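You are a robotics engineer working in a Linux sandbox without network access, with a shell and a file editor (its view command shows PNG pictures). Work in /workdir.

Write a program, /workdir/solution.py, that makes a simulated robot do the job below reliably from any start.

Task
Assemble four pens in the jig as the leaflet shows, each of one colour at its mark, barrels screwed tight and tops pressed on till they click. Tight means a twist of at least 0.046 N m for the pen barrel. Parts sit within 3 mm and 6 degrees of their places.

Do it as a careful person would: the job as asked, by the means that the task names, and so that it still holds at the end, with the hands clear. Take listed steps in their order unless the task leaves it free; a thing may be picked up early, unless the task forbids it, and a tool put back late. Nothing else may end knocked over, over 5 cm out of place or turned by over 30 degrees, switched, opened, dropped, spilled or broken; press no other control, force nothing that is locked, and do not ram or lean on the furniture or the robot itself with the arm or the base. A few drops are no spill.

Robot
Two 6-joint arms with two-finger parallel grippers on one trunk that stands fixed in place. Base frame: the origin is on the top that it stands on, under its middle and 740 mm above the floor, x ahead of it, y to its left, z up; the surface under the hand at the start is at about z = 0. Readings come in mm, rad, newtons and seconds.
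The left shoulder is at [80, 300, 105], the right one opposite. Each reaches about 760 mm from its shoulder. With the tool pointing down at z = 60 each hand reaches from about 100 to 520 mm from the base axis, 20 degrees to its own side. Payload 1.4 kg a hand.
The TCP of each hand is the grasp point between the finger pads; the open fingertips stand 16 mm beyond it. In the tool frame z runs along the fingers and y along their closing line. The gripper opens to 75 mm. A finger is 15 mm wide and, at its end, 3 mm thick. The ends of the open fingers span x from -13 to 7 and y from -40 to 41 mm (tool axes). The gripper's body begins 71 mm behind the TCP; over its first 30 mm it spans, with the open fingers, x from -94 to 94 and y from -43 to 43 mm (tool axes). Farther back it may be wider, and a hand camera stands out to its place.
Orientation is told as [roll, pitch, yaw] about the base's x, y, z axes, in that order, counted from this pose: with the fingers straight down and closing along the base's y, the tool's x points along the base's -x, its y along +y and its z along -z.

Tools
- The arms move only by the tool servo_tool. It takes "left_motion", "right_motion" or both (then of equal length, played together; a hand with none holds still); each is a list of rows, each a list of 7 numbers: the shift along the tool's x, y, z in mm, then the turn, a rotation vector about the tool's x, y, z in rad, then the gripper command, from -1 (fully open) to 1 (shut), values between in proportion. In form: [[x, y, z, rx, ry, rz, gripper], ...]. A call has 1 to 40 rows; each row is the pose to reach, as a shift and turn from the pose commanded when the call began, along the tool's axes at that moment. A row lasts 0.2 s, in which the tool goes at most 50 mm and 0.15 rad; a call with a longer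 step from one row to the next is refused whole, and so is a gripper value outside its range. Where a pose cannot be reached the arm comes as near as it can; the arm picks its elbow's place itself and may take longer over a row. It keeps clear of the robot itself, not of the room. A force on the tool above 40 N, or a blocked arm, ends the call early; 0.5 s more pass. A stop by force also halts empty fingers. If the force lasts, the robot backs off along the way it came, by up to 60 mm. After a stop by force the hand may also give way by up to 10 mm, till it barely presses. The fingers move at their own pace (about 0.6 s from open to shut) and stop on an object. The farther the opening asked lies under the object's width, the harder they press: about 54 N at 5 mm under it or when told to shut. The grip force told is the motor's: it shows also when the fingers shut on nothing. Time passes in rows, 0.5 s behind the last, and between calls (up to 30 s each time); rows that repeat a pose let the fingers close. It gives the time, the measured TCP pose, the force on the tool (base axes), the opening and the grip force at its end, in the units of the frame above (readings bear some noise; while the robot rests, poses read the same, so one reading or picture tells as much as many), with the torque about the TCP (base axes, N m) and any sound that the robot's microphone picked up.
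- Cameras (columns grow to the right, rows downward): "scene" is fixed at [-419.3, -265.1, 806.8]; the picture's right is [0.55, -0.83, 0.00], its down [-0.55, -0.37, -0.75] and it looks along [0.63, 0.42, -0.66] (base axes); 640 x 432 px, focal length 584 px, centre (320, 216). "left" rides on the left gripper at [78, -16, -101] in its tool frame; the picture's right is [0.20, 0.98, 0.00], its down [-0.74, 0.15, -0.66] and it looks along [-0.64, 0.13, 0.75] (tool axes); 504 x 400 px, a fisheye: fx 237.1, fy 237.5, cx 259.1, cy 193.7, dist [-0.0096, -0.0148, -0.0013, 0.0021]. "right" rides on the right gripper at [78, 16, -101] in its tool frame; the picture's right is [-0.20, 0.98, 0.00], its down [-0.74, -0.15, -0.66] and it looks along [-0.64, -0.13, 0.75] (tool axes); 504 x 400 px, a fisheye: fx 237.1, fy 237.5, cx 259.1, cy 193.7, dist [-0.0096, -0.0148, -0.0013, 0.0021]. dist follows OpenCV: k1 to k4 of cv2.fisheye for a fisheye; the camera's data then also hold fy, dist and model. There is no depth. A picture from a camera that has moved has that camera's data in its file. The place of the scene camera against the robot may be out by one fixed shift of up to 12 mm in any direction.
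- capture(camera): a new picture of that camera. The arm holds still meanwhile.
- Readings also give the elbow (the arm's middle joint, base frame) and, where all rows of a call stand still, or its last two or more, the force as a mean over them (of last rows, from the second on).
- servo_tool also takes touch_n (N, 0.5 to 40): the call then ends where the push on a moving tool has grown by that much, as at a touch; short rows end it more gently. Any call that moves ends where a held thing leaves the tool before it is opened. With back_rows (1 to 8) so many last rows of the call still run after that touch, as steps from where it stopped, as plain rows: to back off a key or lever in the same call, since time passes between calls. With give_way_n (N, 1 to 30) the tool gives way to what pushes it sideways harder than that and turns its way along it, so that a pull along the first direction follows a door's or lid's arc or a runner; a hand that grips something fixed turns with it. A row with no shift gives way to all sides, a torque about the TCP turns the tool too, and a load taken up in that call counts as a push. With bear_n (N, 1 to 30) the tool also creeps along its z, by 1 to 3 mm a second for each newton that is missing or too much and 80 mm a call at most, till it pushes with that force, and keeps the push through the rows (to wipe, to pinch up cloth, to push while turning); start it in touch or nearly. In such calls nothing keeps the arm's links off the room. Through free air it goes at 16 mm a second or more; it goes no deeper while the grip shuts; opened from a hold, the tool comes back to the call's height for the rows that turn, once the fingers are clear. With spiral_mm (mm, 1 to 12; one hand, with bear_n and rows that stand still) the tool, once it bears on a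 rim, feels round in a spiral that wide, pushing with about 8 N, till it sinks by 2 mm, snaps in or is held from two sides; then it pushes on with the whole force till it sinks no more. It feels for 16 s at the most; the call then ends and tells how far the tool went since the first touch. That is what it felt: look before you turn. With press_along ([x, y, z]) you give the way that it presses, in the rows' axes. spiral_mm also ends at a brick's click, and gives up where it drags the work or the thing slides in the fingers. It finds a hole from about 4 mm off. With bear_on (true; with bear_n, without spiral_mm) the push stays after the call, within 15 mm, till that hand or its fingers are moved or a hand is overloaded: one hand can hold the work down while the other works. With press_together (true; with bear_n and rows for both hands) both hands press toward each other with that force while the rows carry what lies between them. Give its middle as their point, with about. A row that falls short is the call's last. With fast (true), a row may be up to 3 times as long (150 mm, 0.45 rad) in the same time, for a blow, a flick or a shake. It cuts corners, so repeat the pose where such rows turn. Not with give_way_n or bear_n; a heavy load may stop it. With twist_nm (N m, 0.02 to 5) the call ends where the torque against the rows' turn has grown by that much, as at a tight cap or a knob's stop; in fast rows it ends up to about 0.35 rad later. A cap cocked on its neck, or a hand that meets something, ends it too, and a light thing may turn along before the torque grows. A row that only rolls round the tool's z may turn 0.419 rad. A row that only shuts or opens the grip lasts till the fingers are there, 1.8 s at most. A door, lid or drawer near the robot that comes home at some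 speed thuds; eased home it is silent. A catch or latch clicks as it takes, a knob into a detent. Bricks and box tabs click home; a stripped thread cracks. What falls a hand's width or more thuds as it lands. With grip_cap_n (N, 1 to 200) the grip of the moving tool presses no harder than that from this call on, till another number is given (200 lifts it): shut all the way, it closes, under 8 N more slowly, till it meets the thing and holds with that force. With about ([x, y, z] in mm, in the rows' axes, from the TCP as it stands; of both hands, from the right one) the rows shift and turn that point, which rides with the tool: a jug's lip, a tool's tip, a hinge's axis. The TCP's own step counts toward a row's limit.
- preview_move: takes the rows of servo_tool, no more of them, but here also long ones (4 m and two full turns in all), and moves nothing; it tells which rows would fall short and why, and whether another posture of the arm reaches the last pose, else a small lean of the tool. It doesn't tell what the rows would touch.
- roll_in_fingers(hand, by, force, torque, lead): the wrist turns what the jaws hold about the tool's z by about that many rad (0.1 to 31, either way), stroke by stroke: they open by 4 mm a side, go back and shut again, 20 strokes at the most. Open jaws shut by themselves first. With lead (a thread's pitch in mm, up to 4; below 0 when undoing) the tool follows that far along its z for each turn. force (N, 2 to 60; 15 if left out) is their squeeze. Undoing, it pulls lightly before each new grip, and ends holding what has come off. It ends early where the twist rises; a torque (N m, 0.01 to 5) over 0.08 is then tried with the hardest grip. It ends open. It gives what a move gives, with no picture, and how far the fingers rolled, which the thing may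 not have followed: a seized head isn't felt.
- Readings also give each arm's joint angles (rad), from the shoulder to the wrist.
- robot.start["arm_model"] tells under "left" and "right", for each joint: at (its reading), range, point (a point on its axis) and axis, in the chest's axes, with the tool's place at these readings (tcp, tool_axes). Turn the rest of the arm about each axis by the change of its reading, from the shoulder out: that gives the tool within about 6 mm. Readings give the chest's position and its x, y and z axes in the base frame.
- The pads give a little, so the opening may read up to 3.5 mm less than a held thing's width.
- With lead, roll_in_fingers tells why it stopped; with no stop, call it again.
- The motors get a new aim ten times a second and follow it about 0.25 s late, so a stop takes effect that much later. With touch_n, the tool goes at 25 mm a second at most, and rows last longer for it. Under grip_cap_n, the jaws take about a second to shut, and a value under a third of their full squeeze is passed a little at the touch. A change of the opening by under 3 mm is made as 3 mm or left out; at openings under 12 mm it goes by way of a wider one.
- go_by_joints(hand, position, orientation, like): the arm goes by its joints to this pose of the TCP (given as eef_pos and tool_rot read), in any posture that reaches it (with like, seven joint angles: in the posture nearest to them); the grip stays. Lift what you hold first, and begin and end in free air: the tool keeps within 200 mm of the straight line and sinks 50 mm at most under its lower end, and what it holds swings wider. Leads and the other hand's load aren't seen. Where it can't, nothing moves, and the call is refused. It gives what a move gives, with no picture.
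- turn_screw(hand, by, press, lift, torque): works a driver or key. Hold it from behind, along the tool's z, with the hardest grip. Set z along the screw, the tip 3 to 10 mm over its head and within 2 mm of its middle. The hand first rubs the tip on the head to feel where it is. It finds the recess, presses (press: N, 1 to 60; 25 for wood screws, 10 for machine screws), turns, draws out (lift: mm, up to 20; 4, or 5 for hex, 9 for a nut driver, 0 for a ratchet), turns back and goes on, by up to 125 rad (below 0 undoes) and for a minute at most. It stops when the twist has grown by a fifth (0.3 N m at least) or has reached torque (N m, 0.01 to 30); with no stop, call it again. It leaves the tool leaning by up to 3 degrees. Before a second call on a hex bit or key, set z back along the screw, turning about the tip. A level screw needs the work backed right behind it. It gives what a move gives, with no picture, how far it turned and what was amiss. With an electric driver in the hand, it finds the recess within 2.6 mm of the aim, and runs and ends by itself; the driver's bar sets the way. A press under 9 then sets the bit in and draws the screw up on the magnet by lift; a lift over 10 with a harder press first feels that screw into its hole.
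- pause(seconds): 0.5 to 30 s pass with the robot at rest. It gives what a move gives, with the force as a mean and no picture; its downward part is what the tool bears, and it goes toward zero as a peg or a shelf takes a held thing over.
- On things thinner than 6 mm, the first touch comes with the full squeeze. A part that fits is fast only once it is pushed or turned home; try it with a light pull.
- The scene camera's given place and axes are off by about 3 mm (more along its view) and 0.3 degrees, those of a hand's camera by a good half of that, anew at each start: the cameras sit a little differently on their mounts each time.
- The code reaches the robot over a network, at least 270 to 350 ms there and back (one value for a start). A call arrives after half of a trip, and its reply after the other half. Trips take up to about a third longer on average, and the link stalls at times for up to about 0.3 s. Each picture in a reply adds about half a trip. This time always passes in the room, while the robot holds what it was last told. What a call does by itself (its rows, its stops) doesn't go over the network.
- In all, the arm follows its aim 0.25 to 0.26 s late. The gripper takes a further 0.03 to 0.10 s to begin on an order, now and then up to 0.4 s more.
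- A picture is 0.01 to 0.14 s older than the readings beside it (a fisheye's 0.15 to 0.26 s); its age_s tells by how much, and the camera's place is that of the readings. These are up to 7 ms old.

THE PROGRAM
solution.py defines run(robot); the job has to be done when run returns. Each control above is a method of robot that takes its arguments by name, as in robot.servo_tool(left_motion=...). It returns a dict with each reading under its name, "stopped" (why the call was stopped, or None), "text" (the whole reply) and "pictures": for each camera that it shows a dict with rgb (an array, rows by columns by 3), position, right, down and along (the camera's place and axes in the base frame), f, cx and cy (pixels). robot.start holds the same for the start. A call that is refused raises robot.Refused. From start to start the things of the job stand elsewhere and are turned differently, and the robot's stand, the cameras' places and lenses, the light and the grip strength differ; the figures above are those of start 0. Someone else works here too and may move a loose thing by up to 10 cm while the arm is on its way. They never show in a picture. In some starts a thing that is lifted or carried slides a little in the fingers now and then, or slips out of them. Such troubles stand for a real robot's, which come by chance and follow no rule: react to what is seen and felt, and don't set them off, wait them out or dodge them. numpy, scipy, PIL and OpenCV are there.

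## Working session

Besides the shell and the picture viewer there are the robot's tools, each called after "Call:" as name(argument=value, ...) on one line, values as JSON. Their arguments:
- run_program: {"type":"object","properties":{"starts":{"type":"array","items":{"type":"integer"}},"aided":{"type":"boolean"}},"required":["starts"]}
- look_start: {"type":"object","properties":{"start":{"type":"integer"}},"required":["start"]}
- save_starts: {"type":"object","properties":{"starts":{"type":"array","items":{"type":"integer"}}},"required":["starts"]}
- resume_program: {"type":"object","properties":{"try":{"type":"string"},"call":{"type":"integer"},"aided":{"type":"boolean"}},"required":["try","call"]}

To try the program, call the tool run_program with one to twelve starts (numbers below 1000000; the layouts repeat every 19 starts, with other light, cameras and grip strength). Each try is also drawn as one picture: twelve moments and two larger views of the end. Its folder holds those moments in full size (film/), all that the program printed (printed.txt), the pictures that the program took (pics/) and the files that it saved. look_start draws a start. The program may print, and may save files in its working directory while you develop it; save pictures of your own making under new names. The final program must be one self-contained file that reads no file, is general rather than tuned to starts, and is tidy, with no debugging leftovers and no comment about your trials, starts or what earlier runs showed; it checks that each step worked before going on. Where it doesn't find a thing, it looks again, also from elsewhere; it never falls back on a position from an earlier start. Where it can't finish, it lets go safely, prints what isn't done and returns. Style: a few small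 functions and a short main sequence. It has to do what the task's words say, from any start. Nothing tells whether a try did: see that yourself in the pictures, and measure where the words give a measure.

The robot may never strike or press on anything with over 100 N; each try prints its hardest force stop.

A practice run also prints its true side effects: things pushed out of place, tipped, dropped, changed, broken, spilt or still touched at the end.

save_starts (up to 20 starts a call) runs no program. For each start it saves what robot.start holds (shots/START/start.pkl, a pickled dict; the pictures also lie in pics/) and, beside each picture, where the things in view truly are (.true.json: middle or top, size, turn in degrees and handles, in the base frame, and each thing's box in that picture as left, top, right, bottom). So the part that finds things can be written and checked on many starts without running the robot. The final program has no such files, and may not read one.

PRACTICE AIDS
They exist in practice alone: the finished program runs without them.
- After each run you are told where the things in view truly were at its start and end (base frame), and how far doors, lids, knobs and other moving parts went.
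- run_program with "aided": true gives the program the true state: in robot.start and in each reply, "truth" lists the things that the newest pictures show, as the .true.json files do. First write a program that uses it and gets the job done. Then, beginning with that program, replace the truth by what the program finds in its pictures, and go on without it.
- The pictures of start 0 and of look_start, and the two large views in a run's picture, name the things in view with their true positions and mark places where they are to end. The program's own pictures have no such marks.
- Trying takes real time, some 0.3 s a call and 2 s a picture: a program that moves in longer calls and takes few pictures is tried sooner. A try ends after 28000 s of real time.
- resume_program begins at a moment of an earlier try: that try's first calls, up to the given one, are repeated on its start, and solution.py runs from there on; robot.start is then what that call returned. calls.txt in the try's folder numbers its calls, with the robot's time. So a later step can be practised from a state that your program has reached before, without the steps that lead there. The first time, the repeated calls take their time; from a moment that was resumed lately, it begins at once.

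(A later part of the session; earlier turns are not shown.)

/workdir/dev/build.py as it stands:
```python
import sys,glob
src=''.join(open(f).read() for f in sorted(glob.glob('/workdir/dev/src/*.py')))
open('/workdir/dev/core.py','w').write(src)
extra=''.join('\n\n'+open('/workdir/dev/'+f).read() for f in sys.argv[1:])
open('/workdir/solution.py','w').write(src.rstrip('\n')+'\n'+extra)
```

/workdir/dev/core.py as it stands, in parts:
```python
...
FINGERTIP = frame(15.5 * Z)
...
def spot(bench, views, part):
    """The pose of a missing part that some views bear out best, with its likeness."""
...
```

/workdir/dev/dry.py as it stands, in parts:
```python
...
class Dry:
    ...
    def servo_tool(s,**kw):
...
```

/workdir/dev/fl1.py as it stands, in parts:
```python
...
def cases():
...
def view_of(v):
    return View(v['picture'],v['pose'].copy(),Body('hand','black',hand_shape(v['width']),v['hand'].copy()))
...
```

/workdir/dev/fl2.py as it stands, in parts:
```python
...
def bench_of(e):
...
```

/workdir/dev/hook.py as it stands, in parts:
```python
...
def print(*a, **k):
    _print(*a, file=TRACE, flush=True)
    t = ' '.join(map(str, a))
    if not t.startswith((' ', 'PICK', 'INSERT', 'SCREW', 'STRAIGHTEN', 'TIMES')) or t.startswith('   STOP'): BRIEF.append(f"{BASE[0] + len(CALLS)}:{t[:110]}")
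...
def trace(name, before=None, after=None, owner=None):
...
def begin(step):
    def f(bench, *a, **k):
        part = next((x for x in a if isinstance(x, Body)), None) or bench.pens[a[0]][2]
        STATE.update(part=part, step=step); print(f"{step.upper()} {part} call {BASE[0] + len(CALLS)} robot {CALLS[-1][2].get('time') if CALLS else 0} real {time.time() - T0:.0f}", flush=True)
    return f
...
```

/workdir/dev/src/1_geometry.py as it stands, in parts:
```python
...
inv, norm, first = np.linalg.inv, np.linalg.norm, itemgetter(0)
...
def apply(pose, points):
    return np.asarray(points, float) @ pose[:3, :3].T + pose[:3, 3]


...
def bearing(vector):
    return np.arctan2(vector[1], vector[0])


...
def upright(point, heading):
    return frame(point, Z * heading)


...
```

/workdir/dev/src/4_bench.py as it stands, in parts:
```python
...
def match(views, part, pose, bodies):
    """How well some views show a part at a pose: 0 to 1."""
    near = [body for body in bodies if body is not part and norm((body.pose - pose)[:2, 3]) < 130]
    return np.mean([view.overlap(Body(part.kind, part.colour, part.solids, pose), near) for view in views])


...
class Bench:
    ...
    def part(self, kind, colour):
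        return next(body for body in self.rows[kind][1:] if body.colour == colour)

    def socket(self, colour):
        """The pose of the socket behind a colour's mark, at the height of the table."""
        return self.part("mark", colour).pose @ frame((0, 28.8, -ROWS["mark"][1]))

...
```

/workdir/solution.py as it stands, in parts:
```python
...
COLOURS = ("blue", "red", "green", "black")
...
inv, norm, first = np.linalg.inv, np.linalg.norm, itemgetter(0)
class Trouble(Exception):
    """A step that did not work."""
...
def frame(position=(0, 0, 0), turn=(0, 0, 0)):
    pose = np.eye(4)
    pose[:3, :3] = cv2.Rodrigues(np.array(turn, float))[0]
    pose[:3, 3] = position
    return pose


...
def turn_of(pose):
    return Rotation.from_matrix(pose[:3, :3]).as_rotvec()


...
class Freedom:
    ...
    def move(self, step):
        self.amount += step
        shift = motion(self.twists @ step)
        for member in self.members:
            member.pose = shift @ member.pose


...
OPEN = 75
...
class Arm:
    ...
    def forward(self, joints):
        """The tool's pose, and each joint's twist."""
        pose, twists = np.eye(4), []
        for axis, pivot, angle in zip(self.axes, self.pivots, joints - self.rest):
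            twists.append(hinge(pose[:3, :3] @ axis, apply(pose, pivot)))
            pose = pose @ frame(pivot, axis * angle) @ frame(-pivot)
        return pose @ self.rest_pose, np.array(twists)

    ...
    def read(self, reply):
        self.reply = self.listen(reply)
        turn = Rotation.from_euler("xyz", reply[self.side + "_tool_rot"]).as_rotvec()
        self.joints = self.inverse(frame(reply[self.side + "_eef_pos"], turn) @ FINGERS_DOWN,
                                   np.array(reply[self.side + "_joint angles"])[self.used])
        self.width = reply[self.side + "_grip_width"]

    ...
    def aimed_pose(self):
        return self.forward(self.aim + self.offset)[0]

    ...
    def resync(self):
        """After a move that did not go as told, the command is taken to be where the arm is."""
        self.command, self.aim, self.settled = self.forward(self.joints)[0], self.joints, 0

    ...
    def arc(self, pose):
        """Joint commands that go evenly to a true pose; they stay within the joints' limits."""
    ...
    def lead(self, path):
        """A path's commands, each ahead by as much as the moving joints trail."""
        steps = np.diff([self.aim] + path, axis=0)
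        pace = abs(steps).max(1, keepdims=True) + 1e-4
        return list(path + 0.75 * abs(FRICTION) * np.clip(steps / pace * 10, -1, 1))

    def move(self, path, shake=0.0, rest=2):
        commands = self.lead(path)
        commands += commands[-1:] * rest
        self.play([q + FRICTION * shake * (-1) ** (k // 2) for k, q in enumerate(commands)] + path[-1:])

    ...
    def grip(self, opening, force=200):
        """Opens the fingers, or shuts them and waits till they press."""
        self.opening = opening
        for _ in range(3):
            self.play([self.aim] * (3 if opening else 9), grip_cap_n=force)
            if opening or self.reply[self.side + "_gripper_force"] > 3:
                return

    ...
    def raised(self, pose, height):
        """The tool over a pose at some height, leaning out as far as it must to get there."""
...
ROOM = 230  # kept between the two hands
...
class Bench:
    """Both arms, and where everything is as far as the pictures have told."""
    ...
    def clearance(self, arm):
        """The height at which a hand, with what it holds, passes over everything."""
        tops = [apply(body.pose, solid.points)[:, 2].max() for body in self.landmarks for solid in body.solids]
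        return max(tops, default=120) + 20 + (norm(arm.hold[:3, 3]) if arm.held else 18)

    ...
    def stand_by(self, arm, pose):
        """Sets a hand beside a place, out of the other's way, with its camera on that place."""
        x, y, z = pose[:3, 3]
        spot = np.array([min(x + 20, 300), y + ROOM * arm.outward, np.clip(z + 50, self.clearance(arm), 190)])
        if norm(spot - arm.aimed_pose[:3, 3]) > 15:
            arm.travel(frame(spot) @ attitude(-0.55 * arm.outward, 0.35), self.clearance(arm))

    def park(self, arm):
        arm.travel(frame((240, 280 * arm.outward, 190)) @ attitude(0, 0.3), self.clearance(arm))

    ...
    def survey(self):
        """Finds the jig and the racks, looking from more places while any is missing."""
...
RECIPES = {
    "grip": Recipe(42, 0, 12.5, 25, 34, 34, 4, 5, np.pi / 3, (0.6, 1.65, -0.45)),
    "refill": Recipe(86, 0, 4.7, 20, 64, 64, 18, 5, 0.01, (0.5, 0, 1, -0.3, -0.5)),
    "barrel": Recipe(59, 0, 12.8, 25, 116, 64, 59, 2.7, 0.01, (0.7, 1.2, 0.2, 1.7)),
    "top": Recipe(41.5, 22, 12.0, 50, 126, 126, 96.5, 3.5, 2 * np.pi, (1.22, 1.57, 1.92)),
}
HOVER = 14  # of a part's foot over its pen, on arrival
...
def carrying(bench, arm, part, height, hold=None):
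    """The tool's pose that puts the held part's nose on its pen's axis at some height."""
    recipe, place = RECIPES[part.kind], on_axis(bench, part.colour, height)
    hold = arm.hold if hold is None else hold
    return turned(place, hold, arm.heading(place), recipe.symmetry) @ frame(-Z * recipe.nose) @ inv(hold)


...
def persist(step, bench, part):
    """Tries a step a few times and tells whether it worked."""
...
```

```bash
cd /workdir/dev; cat fl1.py | head -30; cat > fl10.py <<'EOF'
from fl2 import *
import time
for s,colour,kind,E,T in cases():
    if kind=='top': continue
    b=bench_of(E[0]); part=b.part(kind,colour); t0=time.time()
    for x in b.bodies:
        if x.pose[2,3]<-100: x.missing=True
    views=[view_of(e['views'][0]) for e in E]
    part.pose=upright(E[0]['spot'],0)
    singles=[spot(b,[v],part) for v in views]
    k=next((k for k,r in enumerate(singles) if r[0]>0.4),None)
    shift=b.socket('blue')[:3,3]-np.round((b.socket('blue')[:3,3]-(230,104,0))/50)*50-(230,104,0)
    L={'grip':60,'refill':98,'barrel':70}[kind]
    msg=f"{s} {colour} {kind} T {T['centre']} yaw {T['yaw']} tilt {T['tilt']} "+' '.join('%.2f/%.0f'%(r[0],norm(apply(r[1],Z*L/2)-shift*(1,1,0)-T['centre'])) for r in singles)
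    if k is not None:
        order=sorted(range(len(views)),key=lambda j:match([views[j]],part,singles[k][1],b.bodies))[-3:]
        sc,pose=spot(b,[views[j] for j in order],part)
        msg+=' => %.2f err %s dir %.0f tilt %.0f'%(sc,apply(pose,Z*L/2)-shift*(1,1,0)-T['centre'],np.degrees(bearing(pose[:,2])),np.degrees(np.arccos(pose[2,2])))
    print(msg,'%.1fs'%(time.time()-t0),flush=True)
EOF
timeout 560 python3 fl10.py
```

```text
import pickle,glob,sys
from core import *
from PIL import Image, ImageDraw
np.set_printoptions(suppress=True,precision=1,linewidth=200)
def cases():
    for d in sorted(glob.glob('/workdir/runs/028_*')):
        L=[e for e in pickle.load(open(d+'/log.pkl','rb'))['log']]
        tags=list(dict.fromkeys(e['tag'] for e in L if e['tag'].startswith('lost')))
        for t in tags:
            E=[e for e in L if e['tag']==t and 'spot' in e]
            _,colour,kind=t.split()
            T=[x for e in E for x in (e['views'][0]['truth'] or [])+(e.get('scene_truth') or []) if kind in x['name']]
            racked=[p[:3,3] for k,kd,c,p in E[0]['bodies'] if kd==kind and c!=colour]
            T=[x for x in T if x['tilt']>20 or min(norm((r-x['centre'])[:2]) for r in racked)>28]
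            yield d.split('_')[-1],colour,kind,E,(T[0] if T else None)
def view_of(v):
    return View(v['picture'],v['pose'].copy(),Body('hand','black',hand_shape(v['width']),v['hand'].copy()))
if __name__=='__main__':
    tiles={}
    for s,colour,kind,E,T in cases():
        print(s,colour,kind,E[0]['spot'],T and (T['centre'],T['yaw'],T['tilt'],T['foot_top_z']))
        if not T: continue
        best=None
        for e in E:
            v=view_of(e['views'][0]); p=v.project(np.array([T['centre']],float))
            shown=any(kind in x['name'] and norm(np.array(x['centre'])-T['centre'])<3 for x in e['views'][0]['truth'] or [])
            d=norm(v.pose[:3,3]-T['centre'])+1000*(not v.inside(p,25)[0])+500*(not shown)
            if best is None or d<best[0]: best=(d,v,p[0])
        d,v,p=best
        im=Image.fromarray(v.picture['rgb']).crop((int(p[0])-60,int(p[1])-60,int(p[0])+60,int(p[1])+60)).resize((240,240),Image.BICUBIC)
start0 blue grip T [296.0, 45.0, 6.0] yaw -137.0 tilt 90 0.89/2 0.89/2 0.95/2 0.71/10 => 0.90 err [-1.66 -1.66  1.21] dir -143 tilt 93 2.5s
start0 red refill T [277.0, 139.0, 3.0] yaw -101.0 tilt 90 0.89/2 0.83/2 0.92/2 0.83/3 => 0.91 err [ 1.93 -0.22 -0.08] dir 168 tilt 90 2.9s
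start0 black barrel T [220.0, -111.0, 35.0] yaw -84.0 tilt 0 0.90/6 0.78/4 0.92/7 0.91/7 => 0.92 err [-3.35  0.89  0.21] dir -22 tilt 0 4.3s
start1 red grip T [144.0, 161.0, 6.0] yaw -87.0 tilt 90 0.91/4 0.00/144 0.94/3 0.96/2 => 0.95 err [-0.68  1.47 -1.39] dir -178 tilt 91 2.0s
start1 black refill T [290.0, 190.0, 33.0] yaw -159.0 tilt 90 0.53/3 0.72/55 0.85/55 0.82/55 => 0.81 err [ 20.34 -50.23  -0.41] dir 112 tilt 88 3.1s
start1 blue barrel T [292.0, 32.0, 35.0] yaw -71.0 tilt 0 0.86/44 0.89/4 0.90/45 0.89/10 => 0.90 err [-1.39 -0.5   2.11] dir -5 tilt 0 2.2s
start10 blue grip T [233.0, 62.0, 6.0] yaw -149.0 tilt 90 0.96/6 0.94/5 0.91/6 0.91/4 => 0.93 err [ 3.04  1.17 -0.41] dir 41 tilt 90 2.2s
start10 black refill T [209.0, 38.0, 6.0] yaw 30.0 tilt 84 0.52/207 0.37/278 0.33/281 0.52/147 => 0.35 err [  78.86 -250.43   -5.06] dir 175 tilt 86 2.9s
start10 green barrel T [252.0, -80.0, 7.0] yaw -2.0 tilt 90 0.98/5 0.97/5 0.97/4 0.94/5 => 0.96 err [ 0.9  -0.14 -0.2 ] dir 88 tilt 90 2.6s
start12 blue grip T [333.0, 155.0, 6.0] yaw -58.0 tilt 90 0.87/6 0.87/6 0.88/2 0.90/1 => 0.90 err [-5.13 -2.64  5.92] dir -149 tilt 88 2.4s
start12 black refill T [325.0, 60.0, 5.0] yaw -99.0 tilt 86 0.59/171 0.44/255 0.60/111 0.53/98 => 0.48 err [ 155.97 -121.32   44.26] dir -69 tilt 1 3.6s
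start12 green barrel T [357.0, -84.0, 7.0] yaw -13.0 tilt 90 0.97/4 0.92/4 0.92/8 0.92/3 => 0.91 err [-2.88 -0.83  0.8 ] dir 74 tilt 93 2.4s
start13 red grip T [148.0, -16.0, 6.0] yaw -73.0 tilt 90 0.00/143 0.85/3 0.88/2 0.47/360 => 0.90 err [-1.   -0.39  0.47] dir -159 tilt 96 1.9s
start13 blue refill T [214.0, 174.0, 7.0] yaw 128.0 tilt 90 0.77/73 0.77/65 0.60/31 0.73/80 => 0.91 err [-0.05 -0.23  2.92] dir -142 tilt 88 3.0s
start13 black barrel T [228.0, -56.0, 35.0] yaw -72.0 tilt 0 0.87/3 0.57/297 0.87/43 0.88/5 => 0.89 err [0.69 0.17 0.19] dir -21 tilt 0 4.3s
start15 black grip T [358.0, 118.0, 6.0] yaw 74.0 tilt 90 0.55/32 0.65/36 0.83/4 0.80/39 => 0.68 err [4.88 0.04 2.34] dir 162 tilt 92 3.5s
start15 red refill T [473.0, 200.0, 3.0] yaw 148.0 tilt 90 0.55/234 0.00/286 0.00/286 0.00/286 => 0.52 err [101.46 -85.55  46.03] dir -114 tilt 1 1.5s
start15 blue barrel T [507.0, -167.0, 7.0] yaw -163.0 tilt 90 0.94/10 0.85/11 0.58/18 0.42/22 => 0.90 err [3.99 3.16 0.58] dir -71 tilt 92 2.1s
start2 blue grip T [355.0, 153.0, 32.0] yaw -90.0 tilt 15 0.43/4 0.48/3 0.61/8 0.60/2 => 0.58 err [ 0.15 -2.03 -3.1 ] dir -76 tilt 1 2.0s
start2 green refill T [261.0, 78.0, 7.0] yaw 121.0 tilt 90 0.89/5 0.85/3 0.82/5 0.84/4 => 0.84 err [ 1.76  0.59 -0.75] dir -149 tilt 90 2.8s
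start2 black barrel T [273.0, -163.0, 35.0] yaw -90.0 tilt 0 0.92/4 0.81/6 0.95/6 0.92/9 => 0.93 err [-1.35  0.43  0.32] dir -56 tilt 0 3.8s
start3 red grip T [109.0, 89.0, 6.0] yaw 33.0 tilt 90 0.94/1 0.86/3 0.00/88 0.00/88 => 0.74 err [-4.49  5.38 23.12] dir -60 tilt 92 1.6s
start3 black refill T [173.0, 245.0, 33.0] yaw 75.0 tilt 90 0.77/151 0.25/120 0.69/82 0.70/3 => 0.46 err [135.54 -69.28  -9.84] dir -179 tilt 92 3.8s
start3 green barrel T [248.0, -100.0, 7.0] yaw -179.0 tilt 90 0.98/9 0.97/10 0.97/8 0.97/10 => 0.97 err [ 5.65  1.75 -0.85] dir 93 tilt 89 3.5s
start4 red grip T [305.0, 101.0, 6.0] yaw -125.0 tilt 90 0.87/3 0.88/3 0.81/3 0.90/1 => 0.86 err [ 0.71 -0.1  -0.07] dir -34 tilt 88 3.0s
start4 black refill T [351.0, 3.0, 3.0] yaw 30.0 tilt 90 0.72/3 0.49/119 0.42/123 0.35/111 => 0.67 err [ 2.2   1.43 -0.13] dir 122 tilt 90 4.2s
start4 blue barrel T [358.0, -84.0, 7.0] yaw -130.0 tilt 90 0.96/5 0.94/5 0.95/5 0.91/9 => 0.95 err [4.3  1.96 0.2 ] dir 141 tilt 90 2.7s
start6 red grip T [384.0, 159.0, 6.0] yaw 1.0 tilt 90 0.87/4 0.89/1 0.86/5 0.88/3 => 0.88 err [-2.11 -3.51  0.92] dir 89 tilt 89 2.2s
start6 black refill T [262.0, 25.0, 7.0] yaw 11.0 tilt 90 0.53/86 0.53/91 0.43/58 0.46/60 => 0.41 err [-16.29  39.86   2.1 ] dir -73 tilt 94 3.9s
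start6 green barrel T [389.0, -94.0, 7.0] yaw 80.0 tilt 90 0.81/11 0.85/8 0.53/11 0.81/8 => 0.87 err [-13.48  -4.98  -0.07] dir -13 tilt 91 2.8s
start7 green grip T [272.0, 10.0, 8.0] yaw 60.0 tilt 82 0.96/4 0.85/3 0.82/4 0.80/3 => 0.90 err [-2.89  0.81  0.92] dir 154 tilt 82 2.1s
start7 red refill T [294.0, 116.0, 3.0] yaw -127.0 tilt 90 0.92/53 0.87/2 0.78/1 0.74/1 => 0.90 err [ 0.78 -0.62 -0.29] dir 143 tilt 89 2.7s
start7 blue barrel T [284.0, 73.0, 9.0] yaw -91.0 tilt 94 0.92/12 0.93/12 0.82/8 0.81/9 => 0.90 err [ 9.51 -0.1  -2.03] dir 180 tilt 80 2.7s
start8 green grip T [269.0, 20.0, 34.0] yaw 94.0 tilt 180 0.69/7 0.70/6 0.69/9 0.59/7 => 0.70 err [-3.18 -2.09 -4.68] dir 29 tilt 0 2.2s
start8 black refill T [314.0, -12.0, 6.0] yaw -61.0 tilt 85 0.81/6 0.87/50 0.32/221 0.57/8 => 0.81 err [-45.52 -26.42   5.74] dir 30 tilt 98 3.5s
start8 blue barrel T [324.0, -94.0, 7.0] yaw -21.0 tilt 90 0.95/3 0.96/3 0.95/8 0.95/8 => 0.96 err [-1.91 -1.08  0.07] dir 68 tilt 91 2.6s
```

```bash
cd /workdir/dev; cat > exp_fall.py <<'EOF'
RNG = [None]
TO_DROP = []
def drop_on_way(bench, arm, part, rng):
    recipe = RECIPES[part.kind]
    pose = carrying(bench, arm, part, recipe.summit + recipe.nose + HOVER)
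    other = bench.other(arm)
    if (other.aimed_pose[1, 3] - pose[1, 3]) * other.outward < ROOM - 15:
        bench.stand_by(other, frame((280, *pose[1:3, 3])))
    h = bench.clearance(arm)
    arm.move(arm.arc(arm.raised(arm.aimed_pose, h)), rest=1)
    path = arm.lead(arm.arc(arm.raised(pose, h)))
    k = int(rng.integers(1, max(len(path), 2)))
    poses = [arm.forward(j)[0] for j in path[:k + 2]]
    rows = [np.r_[s[:3, 3], turn_of(s), 1 if i < k - 1 else 0.3].tolist() for i, s in enumerate(inv(arm.command) @ p for p in poses)]
    arm.read(arm.robot.servo_tool(**{arm.side + "_motion": rows}))
    arm.resync()
    arm.grip(0, 25)
    d = arm.robot.capture(camera='scene')
    print('DROP', part, arm.pose[:3, 3].round())
    print('   truth', [(t['centre'], t['yaw'], t['tilt']) for t in d.get('truth') or [] if part.kind in t['name']])
_insert = insert
def insert(bench, arm, part):
    if part in TO_DROP:
        TO_DROP.remove(part)
        drop_on_way(bench, arm, part, RNG[0])
        raise Trouble('let fall')
    return _insert(bench, arm, part)
def pose_text(part, p):
    return f"{apply(p, Z * {'grip': 30, 'refill': 49, 'barrel': 35, 'top': 27}[part.kind]).round(1)} dir {np.degrees(bearing(p[:, 2])):.0f} tilt {np.degrees(np.arccos(p[2, 2])):.0f}"
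for name in ('search', 'pick_up', 'put_back'): trace(name, begin(name) if name != 'put_back' else lambda b, a, p: print('  PUT', a.side, pose_text(a.held, p)))
trace('spot', after=lambda r, b, views, part: print('  spot', len(views), round(r[0], 2), pose_text(part, r[1])))
trace('grab', lambda b, a, p, h: print('  GRAB', a.side, np.degrees(np.arccos(-h[2, 2])).round(), h[:3, 3], pose_text(p, p.pose)),
      lambda r, b, a, p, h: print('  got', a.hold[:3, 3], a.width))
trace('lift', after=lambda r, a, h, *k: print('    lift', h, (a.pose @ FINGERTIP)[:3, 3], (a.pose - a.aimed_pose)[:3, 3], a.reply[a.side + '_wrist_force']), owner=Arm)
def experiment(robot):
    seed = int(abs(robot.start['left_eef_pos'][0]) * 1000 + abs(robot.start['right_eef_pos'][2]) * 77)
    RNG[0] = rng = np.random.default_rng(seed)
    bench = Bench(robot); bench.survey()
    colours = [str(c) for c in rng.permutation(COLOURS)]
    kinds = ['grip', 'refill', 'barrel']
    for n, kind in enumerate(kinds):
        for k in kinds[:n]:
            if bench.part(k, colours[0]) not in bench.pens[colours[0]]: persist(add, bench, bench.part(k, colours[0]))
        part = bench.part(kind, colours[0]); TO_DROP.append(part)
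        ok = persist(add, bench, part)
        print('OK' if ok else 'FAILED', part)
        if not ok: colours.pop(0)
    for arm in bench.arms:
        arm.opening = OPEN; bench.park(arm)
_run = experiment
EOF
sed -i 's/\[:600\]/[:900]/' hook.py
python3 build.py hook.py exp_fall.py; python3 -c "compile(open('/workdir/solution.py').read(),'x','exec')"
```

```text
(no output)
```

Call:
run_program(starts=[0,2,4,6,10,12], aided=true)

```text
start 0: the program ran to its end; ended at 650 s after 257 calls; force stops 0; side effects: none; picture: runs/029_start0/film.png
truly, at the start (base frame, mm): pen grip middle [305.0, 205.0, 33.0], turned -90.0 degrees; ink refill middle [254.0, 264.0, 52.0], turned -90.0 degrees; pen grip middle [205.0, 205.0, 33.0], turned -80.0 degrees; ink refill middle [354.0, 264.0, 52.0], turned -90.0 degrees; pen grip middle [355.0, 205.0, 33.0], turned -70.0 degrees; pen grip middle [255.0, 205.0, 33.0], turned -60.0 degrees; ink refill middle [304.0, 264.0, 52.0], turned -90.0 degrees; pen barrel middle [355.0, -160.0, 38.0], turned -90.0 degrees; pen top middle [205.0, -232.0, 42.0], turned -90.0 degrees; pen barrel middle [255.0, -160.0, 38.0], turned -90.0 degrees; pen top middle [305.0, -232.0, 42.0], turned -90.0 degrees; pen barrel middle [305.0, -160.0, 38.0], turned -90.0 degrees; pen top middle [255.0, -232.0, 42.0], turned -90.0 degrees; pen barrel middle [205.0, -160.0, 38.0], turned -90.0 degrees; pen top middle [355.0, -232.0, 42.0], turned -90.0 degrees; large thumb nut middle [280.0, 430.0, 16.0], turned 90.0 degrees
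truly, at the end (base frame, mm): pen grip middle [290.0, 146.0, 6.0], turned -81.0 degrees; ink refill middle [254.0, 264.0, 52.0], turned -90.0 degrees; pen grip middle [230.0, 48.0, 34.0], turned -31.0 degrees; ink refill middle [296.0, 165.0, 3.0], turned 85.0 degrees; pen grip middle [355.0, 205.0, 33.0], turned -70.0 degrees; ink refill middle [204.0, 264.0, 52.0], turned -90.0 degrees; pen grip middle [230.0, -64.0, 34.0], turned -90.0 degrees; pen barrel middle [355.0, -160.0, 38.0], turned -90.0 degrees; pen top middle [205.0, -232.0, 42.0], turned -90.0 degrees; pen barrel middle [255.0, -160.0, 38.0], turned -90.0 degrees; pen top middle [305.0, -232.0, 42.0], turned -90.0 degrees; pen barrel middle [305.0, -160.0, 38.0], turned -90.0 degrees; pen top middle [255.0, -232.0, 42.0], turned -90.0 degrees; pen barrel middle [230.0, -64.0, 94.0], turned -100.0 degrees; pen top middle [355.0, -232.0, 42.0], turned -90.0 degrees; large thumb nut middle [220.0, 430.0, 16.0], turned 90.0 degrees
28:DROP blue grip [242. 102. 173.]; 28:blue grip: let fall; 33:SEARCH blue grip call 33 robot 107.3 real 142; 40:blue grip: it lies where the fingers cannot get at it; 43:blue grip: it lies where the fingers cannot get at it; 46:blue grip: it lies where the fingers cannot get at it; 49:blue grip: it lies where the fingers cannot get at it; 52:blue grip: it lies where the fingers cannot get at it; 55:FAILED blue grip; 103:DROP red refill [309. 118. 217.]; 103:red refill: let fall; 108:SEARCH red refill call 108 robot 298.4 real 307; 116:red refill: it lies where the fingers cannot get at it; 119:red refill: it lies where the fingers cannot get at it; 122:red refill: it lies where the fingers cannot get at it; 125:red refill: it lies where the fingers cannot get at it; 128:red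 refill: it lies where the fingers cannot get at it; 131:FAILED red refill; 206:DROP black barrel [235. -79. 205.]; | real 561

start 2: the program ran to its end; ended at 635 s after 239 calls; force stops 0; side effects: none; picture: runs/029_start2/film.png
truly, at the start (base frame, mm): pen grip middle [355.0, 155.0, 33.0], turned -90.0 degrees; ink refill middle [304.0, 214.0, 52.0], turned -90.0 degrees; pen grip middle [255.0, 155.0, 33.0], turned -80.0 degrees; ink refill middle [404.0, 214.0, 52.0], turned -90.0 degrees; pen grip middle [405.0, 155.0, 33.0], turned -70.0 degrees; ink refill middle [254.0, 214.0, 52.0], turned -90.0 degrees; pen grip middle [305.0, 155.0, 33.0], turned -60.0 degrees; ink refill middle [354.0, 214.0, 52.0], turned -90.0 degrees; pen barrel middle [405.0, -210.0, 38.0], turned -90.0 degrees; pen top middle [255.0, -282.0, 42.0], turned -90.0 degrees; pen barrel middle [305.0, -210.0, 38.0], turned -90.0 degrees; pen top middle [355.0, -282.0, 42.0], turned -90.0 degrees; pen barrel middle [355.0, -210.0, 38.0], turned -90.0 degrees; pen top middle [305.0, -282.0, 42.0], turned -90.0 degrees; pen barrel middle [255.0, -210.0, 38.0], turned -90.0 degrees; pen top middle [405.0, -282.0, 42.0], turned -90.0 degrees
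truly, at the end (base frame, mm): pen grip middle [346.0, 103.0, 6.0], turned 16.0 degrees; ink refill middle [304.0, 214.0, 52.0], turned -90.0 degrees; pen grip middle [255.0, 155.0, 33.0], turned -80.0 degrees; ink refill middle [404.0, 214.0, 52.0], turned -90.0 degrees; pen grip middle [280.0, -58.0, 34.0], turned -90.0 degrees; ink refill middle [281.0, -58.0, 67.0], turned -170.0 degrees; pen grip middle [305.0, 155.0, 33.0], turned -60.0 degrees; ink refill middle [354.0, 214.0, 52.0], turned -90.0 degrees; pen barrel middle [405.0, -210.0, 38.0], turned -90.0 degrees; pen top middle [255.0, -282.0, 42.0], turned -90.0 degrees; pen barrel middle [305.0, -210.0, 38.0], turned -90.0 degrees; pen top middle [355.0, -282.0, 42.0], turned -90.0 degrees; pen barrel middle [351.0, -138.0, 7.0], turned -122.0 degrees; pen top middle [305.0, -282.0, 42.0], turned -90.0 degrees; pen barrel middle [255.0, -210.0, 38.0], turned -90.0 degrees; pen top middle [405.0, -282.0, 42.0], turned -90.0 degrees
30:DROP blue grip [330. 100. 169.]; 30:blue grip: let fall; 35:SEARCH blue grip call 35 robot 116.2 real 143; 43:blue grip: it lies where the fingers cannot get at it; 46:blue grip: it lies where the fingers cannot get at it; 49:blue grip: it lies where the fingers cannot get at it; 52:blue grip: it lies where the fingers cannot get at it; 55:blue grip: it lies where the fingers cannot get at it; 58:FAILED blue grip; 117:DROP green refill [302.  97. 232.]; 117:green refill: let fall; 122:SEARCH green refill call 122 robot 341.8 real 324; 156:green refill: the hand does not come to rest at it; 189:OK green refill; 208:DROP green barrel [296. -77. 205.]; 208:green barrel: let fall; 213:SEARCH green barrel call 213 robot 596.6 real 474; 221:green barrel: it lies where the fingers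 cannot get at it; 224:green barrel: it lies where the fingers cannot get at it; 227:green barrel: it lies where  | real 511

start 4: the program ran to its end; ended at 885 s after 295 calls; force stops 0; side effects: none; picture: runs/029_start4/film.png
truly, at the start (base frame, mm): pen grip middle [355.0, 155.0, 33.0], turned -90.0 degrees; ink refill middle [304.0, 214.0, 52.0], turned -90.0 degrees; pen grip middle [255.0, 155.0, 33.0], turned -80.0 degrees; ink refill middle [404.0, 214.0, 52.0], turned -90.0 degrees; pen grip middle [405.0, 155.0, 33.0], turned -70.0 degrees; ink refill middle [254.0, 214.0, 52.0], turned -90.0 degrees; pen grip middle [305.0, 155.0, 33.0], turned -60.0 degrees; ink refill middle [354.0, 214.0, 52.0], turned -90.0 degrees; pen barrel middle [405.0, -210.0, 38.0], turned -90.0 degrees; pen top middle [255.0, -282.0, 42.0], turned -90.0 degrees; pen barrel middle [305.0, -210.0, 38.0], turned -90.0 degrees; pen top middle [355.0, -282.0, 42.0], turned -90.0 degrees; pen barrel middle [355.0, -210.0, 38.0], turned -90.0 degrees; pen top middle [305.0, -282.0, 42.0], turned -90.0 degrees; pen barrel middle [255.0, -210.0, 38.0], turned -90.0 degrees; pen top middle [405.0, -282.0, 42.0], turned -90.0 degrees
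truly, at the end (base frame, mm): pen grip middle [280.0, 54.0, 34.0], turned -147.0 degrees; pen grip middle [297.0, 109.0, 6.0], turned 61.0 degrees; ink refill middle [404.0, 214.0, 52.0], turned -90.0 degrees; pen grip middle [405.0, 155.0, 33.0], turned -70.0 degrees; ink refill middle [254.0, 214.0, 52.0], turned -90.0 degrees; pen grip middle [280.0, -114.0, 34.0], turned -90.0 degrees; ink refill middle [342.0, 5.0, 3.0], turned 31.0 degrees; pen barrel middle [280.0, 53.0, 94.0], turned -95.0 degrees; pen top middle [255.0, -282.0, 42.0], turned -90.0 degrees; pen barrel middle [305.0, -210.0, 38.0], turned -90.0 degrees; pen top middle [355.0, -282.0, 42.0], turned -90.0 degrees; pen barrel middle [355.0, -210.0, 38.0], turned -90.0 degrees; pen top middle [305.0, -282.0, 42.0], turned -90.0 degrees; pen barrel middle [255.0, -210.0, 38.0], turned -90.0 degrees; pen top middle [405.0, -282.0, 42.0], turned -90.0 degrees; large thumb nut middle [270.0, 380.0, 16.0], turned 90.0 degrees
40:DROP red grip [280.  79. 182.]; 40:red grip: let fall; 45:SEARCH red grip call 45 robot 148.9 real 156; 52:red grip: it lies where the fingers cannot get at it; 55:red grip: it lies where the fingers cannot get at it; 58:red grip: it lies where the fingers cannot get at it; 61:red grip: it lies where the fingers cannot get at it; 64:red grip: it lies where the fingers cannot get at it; 67:FAILED red grip; 125:DROP black refill [311. -76. 224.]; 125:black refill: let fall; 130:SEARCH black refill call 130 robot 359.8 real 302; 141:black refill: it lies where the fingers cannot get at it; 144:black refill: it lies where the fingers cannot get at it; 147:black refill: it lies where the fingers cannot get at it; 150:black refill: it lies where the fingers cannot get at it; 153:black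 refill: it lies where the fingers cannot get at it; 156:FAILED black refill; 239:DROP blue barrel [362. -36 | real 732

start 6: the program ran to its end; ended at 627 s after 251 calls; force stops 0; side effects: none; picture: runs/029_start6/film.png
truly, at the start (base frame, mm): pen grip middle [355.0, 305.0, 33.0], turned -90.0 degrees; ink refill middle [304.0, 364.0, 52.0], turned -90.0 degrees; pen grip middle [255.0, 305.0, 33.0], turned -80.0 degrees; ink refill middle [404.0, 364.0, 52.0], turned -90.0 degrees; pen grip middle [405.0, 305.0, 33.0], turned -70.0 degrees; ink refill middle [254.0, 364.0, 52.0], turned -90.0 degrees; pen grip middle [305.0, 305.0, 33.0], turned -60.0 degrees; ink refill middle [354.0, 364.0, 52.0], turned -90.0 degrees; pen barrel middle [405.0, -60.0, 38.0], turned -90.0 degrees; pen top middle [255.0, -132.0, 42.0], turned -90.0 degrees; pen barrel middle [305.0, -60.0, 38.0], turned -90.0 degrees; pen top middle [355.0, -132.0, 42.0], turned -90.0 degrees; pen barrel middle [355.0, -60.0, 38.0], turned -90.0 degrees; pen top middle [305.0, -132.0, 42.0], turned -90.0 degrees; pen barrel middle [255.0, -60.0, 38.0], turned -90.0 degrees; pen top middle [405.0, -132.0, 42.0], turned -90.0 degrees
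truly, at the end (base frame, mm): pen grip middle [355.0, 305.0, 33.0], turned -90.0 degrees; ink refill middle [304.0, 364.0, 52.0], turned -90.0 degrees; pen grip middle [274.0, 254.0, 6.0], turned 132.0 degrees; ink refill middle [404.0, 364.0, 52.0], turned -90.0 degrees; pen grip middle [280.0, 92.0, 34.0], turned -90.0 degrees; ink refill middle [279.0, 93.0, 67.0], turned -108.0 degrees; pen grip middle [280.0, 36.0, 34.0], turned -90.0 degrees; ink refill middle [300.0, 69.0, 7.0], turned -67.0 degrees; pen barrel middle [405.0, -60.0, 38.0], turned -90.0 degrees; pen top middle [255.0, -132.0, 42.0], turned -90.0 degrees; pen barrel middle [305.0, -60.0, 38.0], turned -90.0 degrees; pen top middle [355.0, -132.0, 42.0], turned -90.0 degrees; pen barrel middle [382.0, -68.0, 37.0], turned -106.0 degrees; pen top middle [305.0, -132.0, 42.0], turned -90.0 degrees; pen barrel middle [255.0, -60.0, 38.0], turned -90.0 degrees; pen top middle [405.0, -132.0, 42.0], turned -90.0 degrees
37:DROP red grip [290. 172. 173.]; 37:red grip: let fall; 42:SEARCH red grip call 42 robot 177.1 real 253; 49:red grip: it lies where the fingers cannot get at it; 52:red grip: it lies where the fingers cannot get at it; 55:red grip: it lies where the fingers cannot get at it; 58:red grip: it lies where the fingers cannot get at it; 61:red grip: it lies where the fingers cannot get at it; 64:FAILED red grip; 111:DROP black refill [276.  18. 219.]; 111:black refill: let fall; 116:SEARCH black refill call 116 robot 337.7 real 367; 124:black refill: it lies where the fingers cannot get at it; 127:black refill: it lies where the fingers cannot get at it; 130:black refill: it lies where the fingers cannot get at it; 133:black refill: it lies where the fingers cannot get at it; 136:black refill: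 it lies where the fingers cannot get at it; 139:FAILED black refill; 222:DROP green barrel [335. -3 | real 572

start 10: the program ran to its end; ended at 804 s after 296 calls; force stops 0; side effects: none; picture: runs/029_start10/film.png
truly, at the start (base frame, mm): pen grip middle [255.0, 205.0, 33.0], turned -90.0 degrees; ink refill middle [204.0, 264.0, 52.0], turned -90.0 degrees; pen grip middle [155.0, 205.0, 33.0], turned -80.0 degrees; ink refill middle [304.0, 264.0, 52.0], turned -90.0 degrees; pen grip middle [305.0, 205.0, 33.0], turned -70.0 degrees; ink refill middle [154.0, 264.0, 52.0], turned -90.0 degrees; pen grip middle [205.0, 205.0, 33.0], turned -60.0 degrees; ink refill middle [254.0, 264.0, 52.0], turned -90.0 degrees; pen barrel middle [305.0, -160.0, 38.0], turned -90.0 degrees; pen top middle [155.0, -232.0, 42.0], turned -90.0 degrees; pen barrel middle [205.0, -160.0, 38.0], turned -90.0 degrees; pen top middle [255.0, -232.0, 42.0], turned -90.0 degrees; pen barrel middle [255.0, -160.0, 38.0], turned -90.0 degrees; pen top middle [205.0, -232.0, 42.0], turned -90.0 degrees; pen barrel middle [155.0, -160.0, 38.0], turned -90.0 degrees; pen top middle [305.0, -232.0, 42.0], turned -90.0 degrees
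truly, at the end (base frame, mm): pen grip middle [213.0, 108.0, 6.0], turned 106.0 degrees; ink refill middle [204.0, 264.0, 52.0], turned -90.0 degrees; pen grip middle [155.0, 205.0, 33.0], turned -80.0 degrees; ink refill middle [304.0, 264.0, 52.0], turned -90.0 degrees; pen grip middle [180.0, -8.0, 34.0], turned -87.0 degrees; pen grip middle [180.0, -64.0, 34.0], turned -89.0 degrees; ink refill middle [217.0, 59.0, 6.0], turned -124.0 degrees; pen barrel middle [305.0, -160.0, 38.0], turned -90.0 degrees; pen top middle [155.0, -232.0, 42.0], turned -90.0 degrees; pen barrel middle [205.0, -160.0, 38.0], turned -90.0 degrees; pen top middle [255.0, -232.0, 42.0], turned -90.0 degrees; pen barrel middle [180.0, -9.0, 94.0], turned -96.0 degrees; pen top middle [205.0, -232.0, 42.0], turned -90.0 degrees; pen barrel middle [155.0, -160.0, 38.0], turned -90.0 degrees; pen top middle [305.0, -232.0, 42.0], turned -90.0 degrees; large thumb nut middle [230.0, 430.0, 16.0], turned 90.0 degrees
28:DROP blue grip [197. 110. 170.]; 28:blue grip: let fall; 33:SEARCH blue grip call 33 robot 110.5 real 137; 41:blue grip: it lies where the fingers cannot get at it; 44:blue grip: it lies where the fingers cannot get at it; 47:blue grip: it lies where the fingers cannot get at it; 50:blue grip: it lies where the fingers cannot get at it; 53:blue grip: it lies where the fingers cannot get at it; 56:FAILED blue grip; 103:DROP black refill [226. -18. 221.]; 103:black refill: let fall; 108:SEARCH black refill call 108 robot 280.7 real 258; 135:black refill: it lies where the fingers cannot get at it; 138:black refill: it lies where the fingers cannot get at it; 141:black refill: it lies where the fingers cannot get at it; 144:black refill: it lies where the fingers cannot get at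 it; 147:black refill: it lies where the fingers cannot get at it; 150:FAILED black refill; 240:DROP green barrel | real 629

start 12: the program ran to its end; ended at 737 s after 274 calls; force stops 0; side effects: none; picture: runs/029_start12/film.png
truly, at the start (base frame, mm): pen grip middle [355.0, 205.0, 33.0], turned -90.0 degrees; ink refill middle [304.0, 264.0, 52.0], turned -90.0 degrees; pen grip middle [255.0, 205.0, 33.0], turned -80.0 degrees; ink refill middle [404.0, 264.0, 52.0], turned -90.0 degrees; pen grip middle [405.0, 205.0, 33.0], turned -70.0 degrees; ink refill middle [254.0, 264.0, 52.0], turned -90.0 degrees; pen grip middle [305.0, 205.0, 33.0], turned -60.0 degrees; ink refill middle [354.0, 264.0, 52.0], turned -90.0 degrees; pen barrel middle [405.0, -160.0, 38.0], turned -90.0 degrees; pen top middle [255.0, -232.0, 42.0], turned -90.0 degrees; pen barrel middle [305.0, -160.0, 38.0], turned -90.0 degrees; pen top middle [355.0, -232.0, 42.0], turned -90.0 degrees; pen barrel middle [355.0, -160.0, 38.0], turned -90.0 degrees; pen top middle [305.0, -232.0, 42.0], turned -90.0 degrees; pen barrel middle [255.0, -160.0, 38.0], turned -90.0 degrees; pen top middle [405.0, -232.0, 42.0], turned -90.0 degrees
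truly, at the end (base frame, mm): pen grip middle [302.0, 169.0, 6.0], turned 87.0 degrees; ink refill middle [304.0, 264.0, 52.0], turned -90.0 degrees; pen grip middle [255.0, 205.0, 33.0], turned -80.0 degrees; ink refill middle [404.0, 264.0, 52.0], turned -90.0 degrees; pen grip middle [280.0, -8.0, 34.0], turned -90.0 degrees; ink refill middle [280.0, -8.0, 67.0], turned -116.0 degrees; pen grip middle [280.0, -64.0, 34.0], turned -90.0 degrees; ink refill middle [362.0, 33.0, 3.0], turned -98.0 degrees; pen barrel middle [405.0, -160.0, 38.0], turned -90.0 degrees; pen top middle [255.0, -232.0, 42.0], turned -90.0 degrees; pen barrel middle [305.0, -160.0, 38.0], turned -90.0 degrees; pen top middle [355.0, -232.0, 42.0], turned -90.0 degrees; pen barrel middle [373.0, -203.0, 15.0], turned -115.0 degrees; pen top middle [305.0, -232.0, 42.0], turned -90.0 degrees; pen barrel middle [255.0, -160.0, 38.0], turned -90.0 degrees; large thumb nut middle [270.0, 430.0, 16.0], turned 90.0 degrees
30:DROP blue grip [294. 106. 170.]; 30:blue grip: let fall; 35:SEARCH blue grip call 35 robot 117.4 real 142; 43:blue grip: it lies where the fingers cannot get at it; 46:blue grip: it lies where the fingers cannot get at it; 49:blue grip: it lies where the fingers cannot get at it; 52:blue grip: it lies where the fingers cannot get at it; 55:blue grip: it lies where the fingers cannot get at it; 58:FAILED blue grip; 113:DROP black refill [308. -32. 220.]; 113:black refill: let fall; 118:SEARCH black refill call 118 robot 320.0 real 276; 146:black refill: it lies where the fingers cannot get at it; 149:black refill: it lies where the fingers cannot get at it; 152:black refill: it lies where the fingers cannot get at it; 155:black refill: it lies where the fingers cannot get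 at it; 158:black refill: it lies where the fingers cannot get at it; 161:FAILED black refill; 244:DROP green barrel | real 611
```

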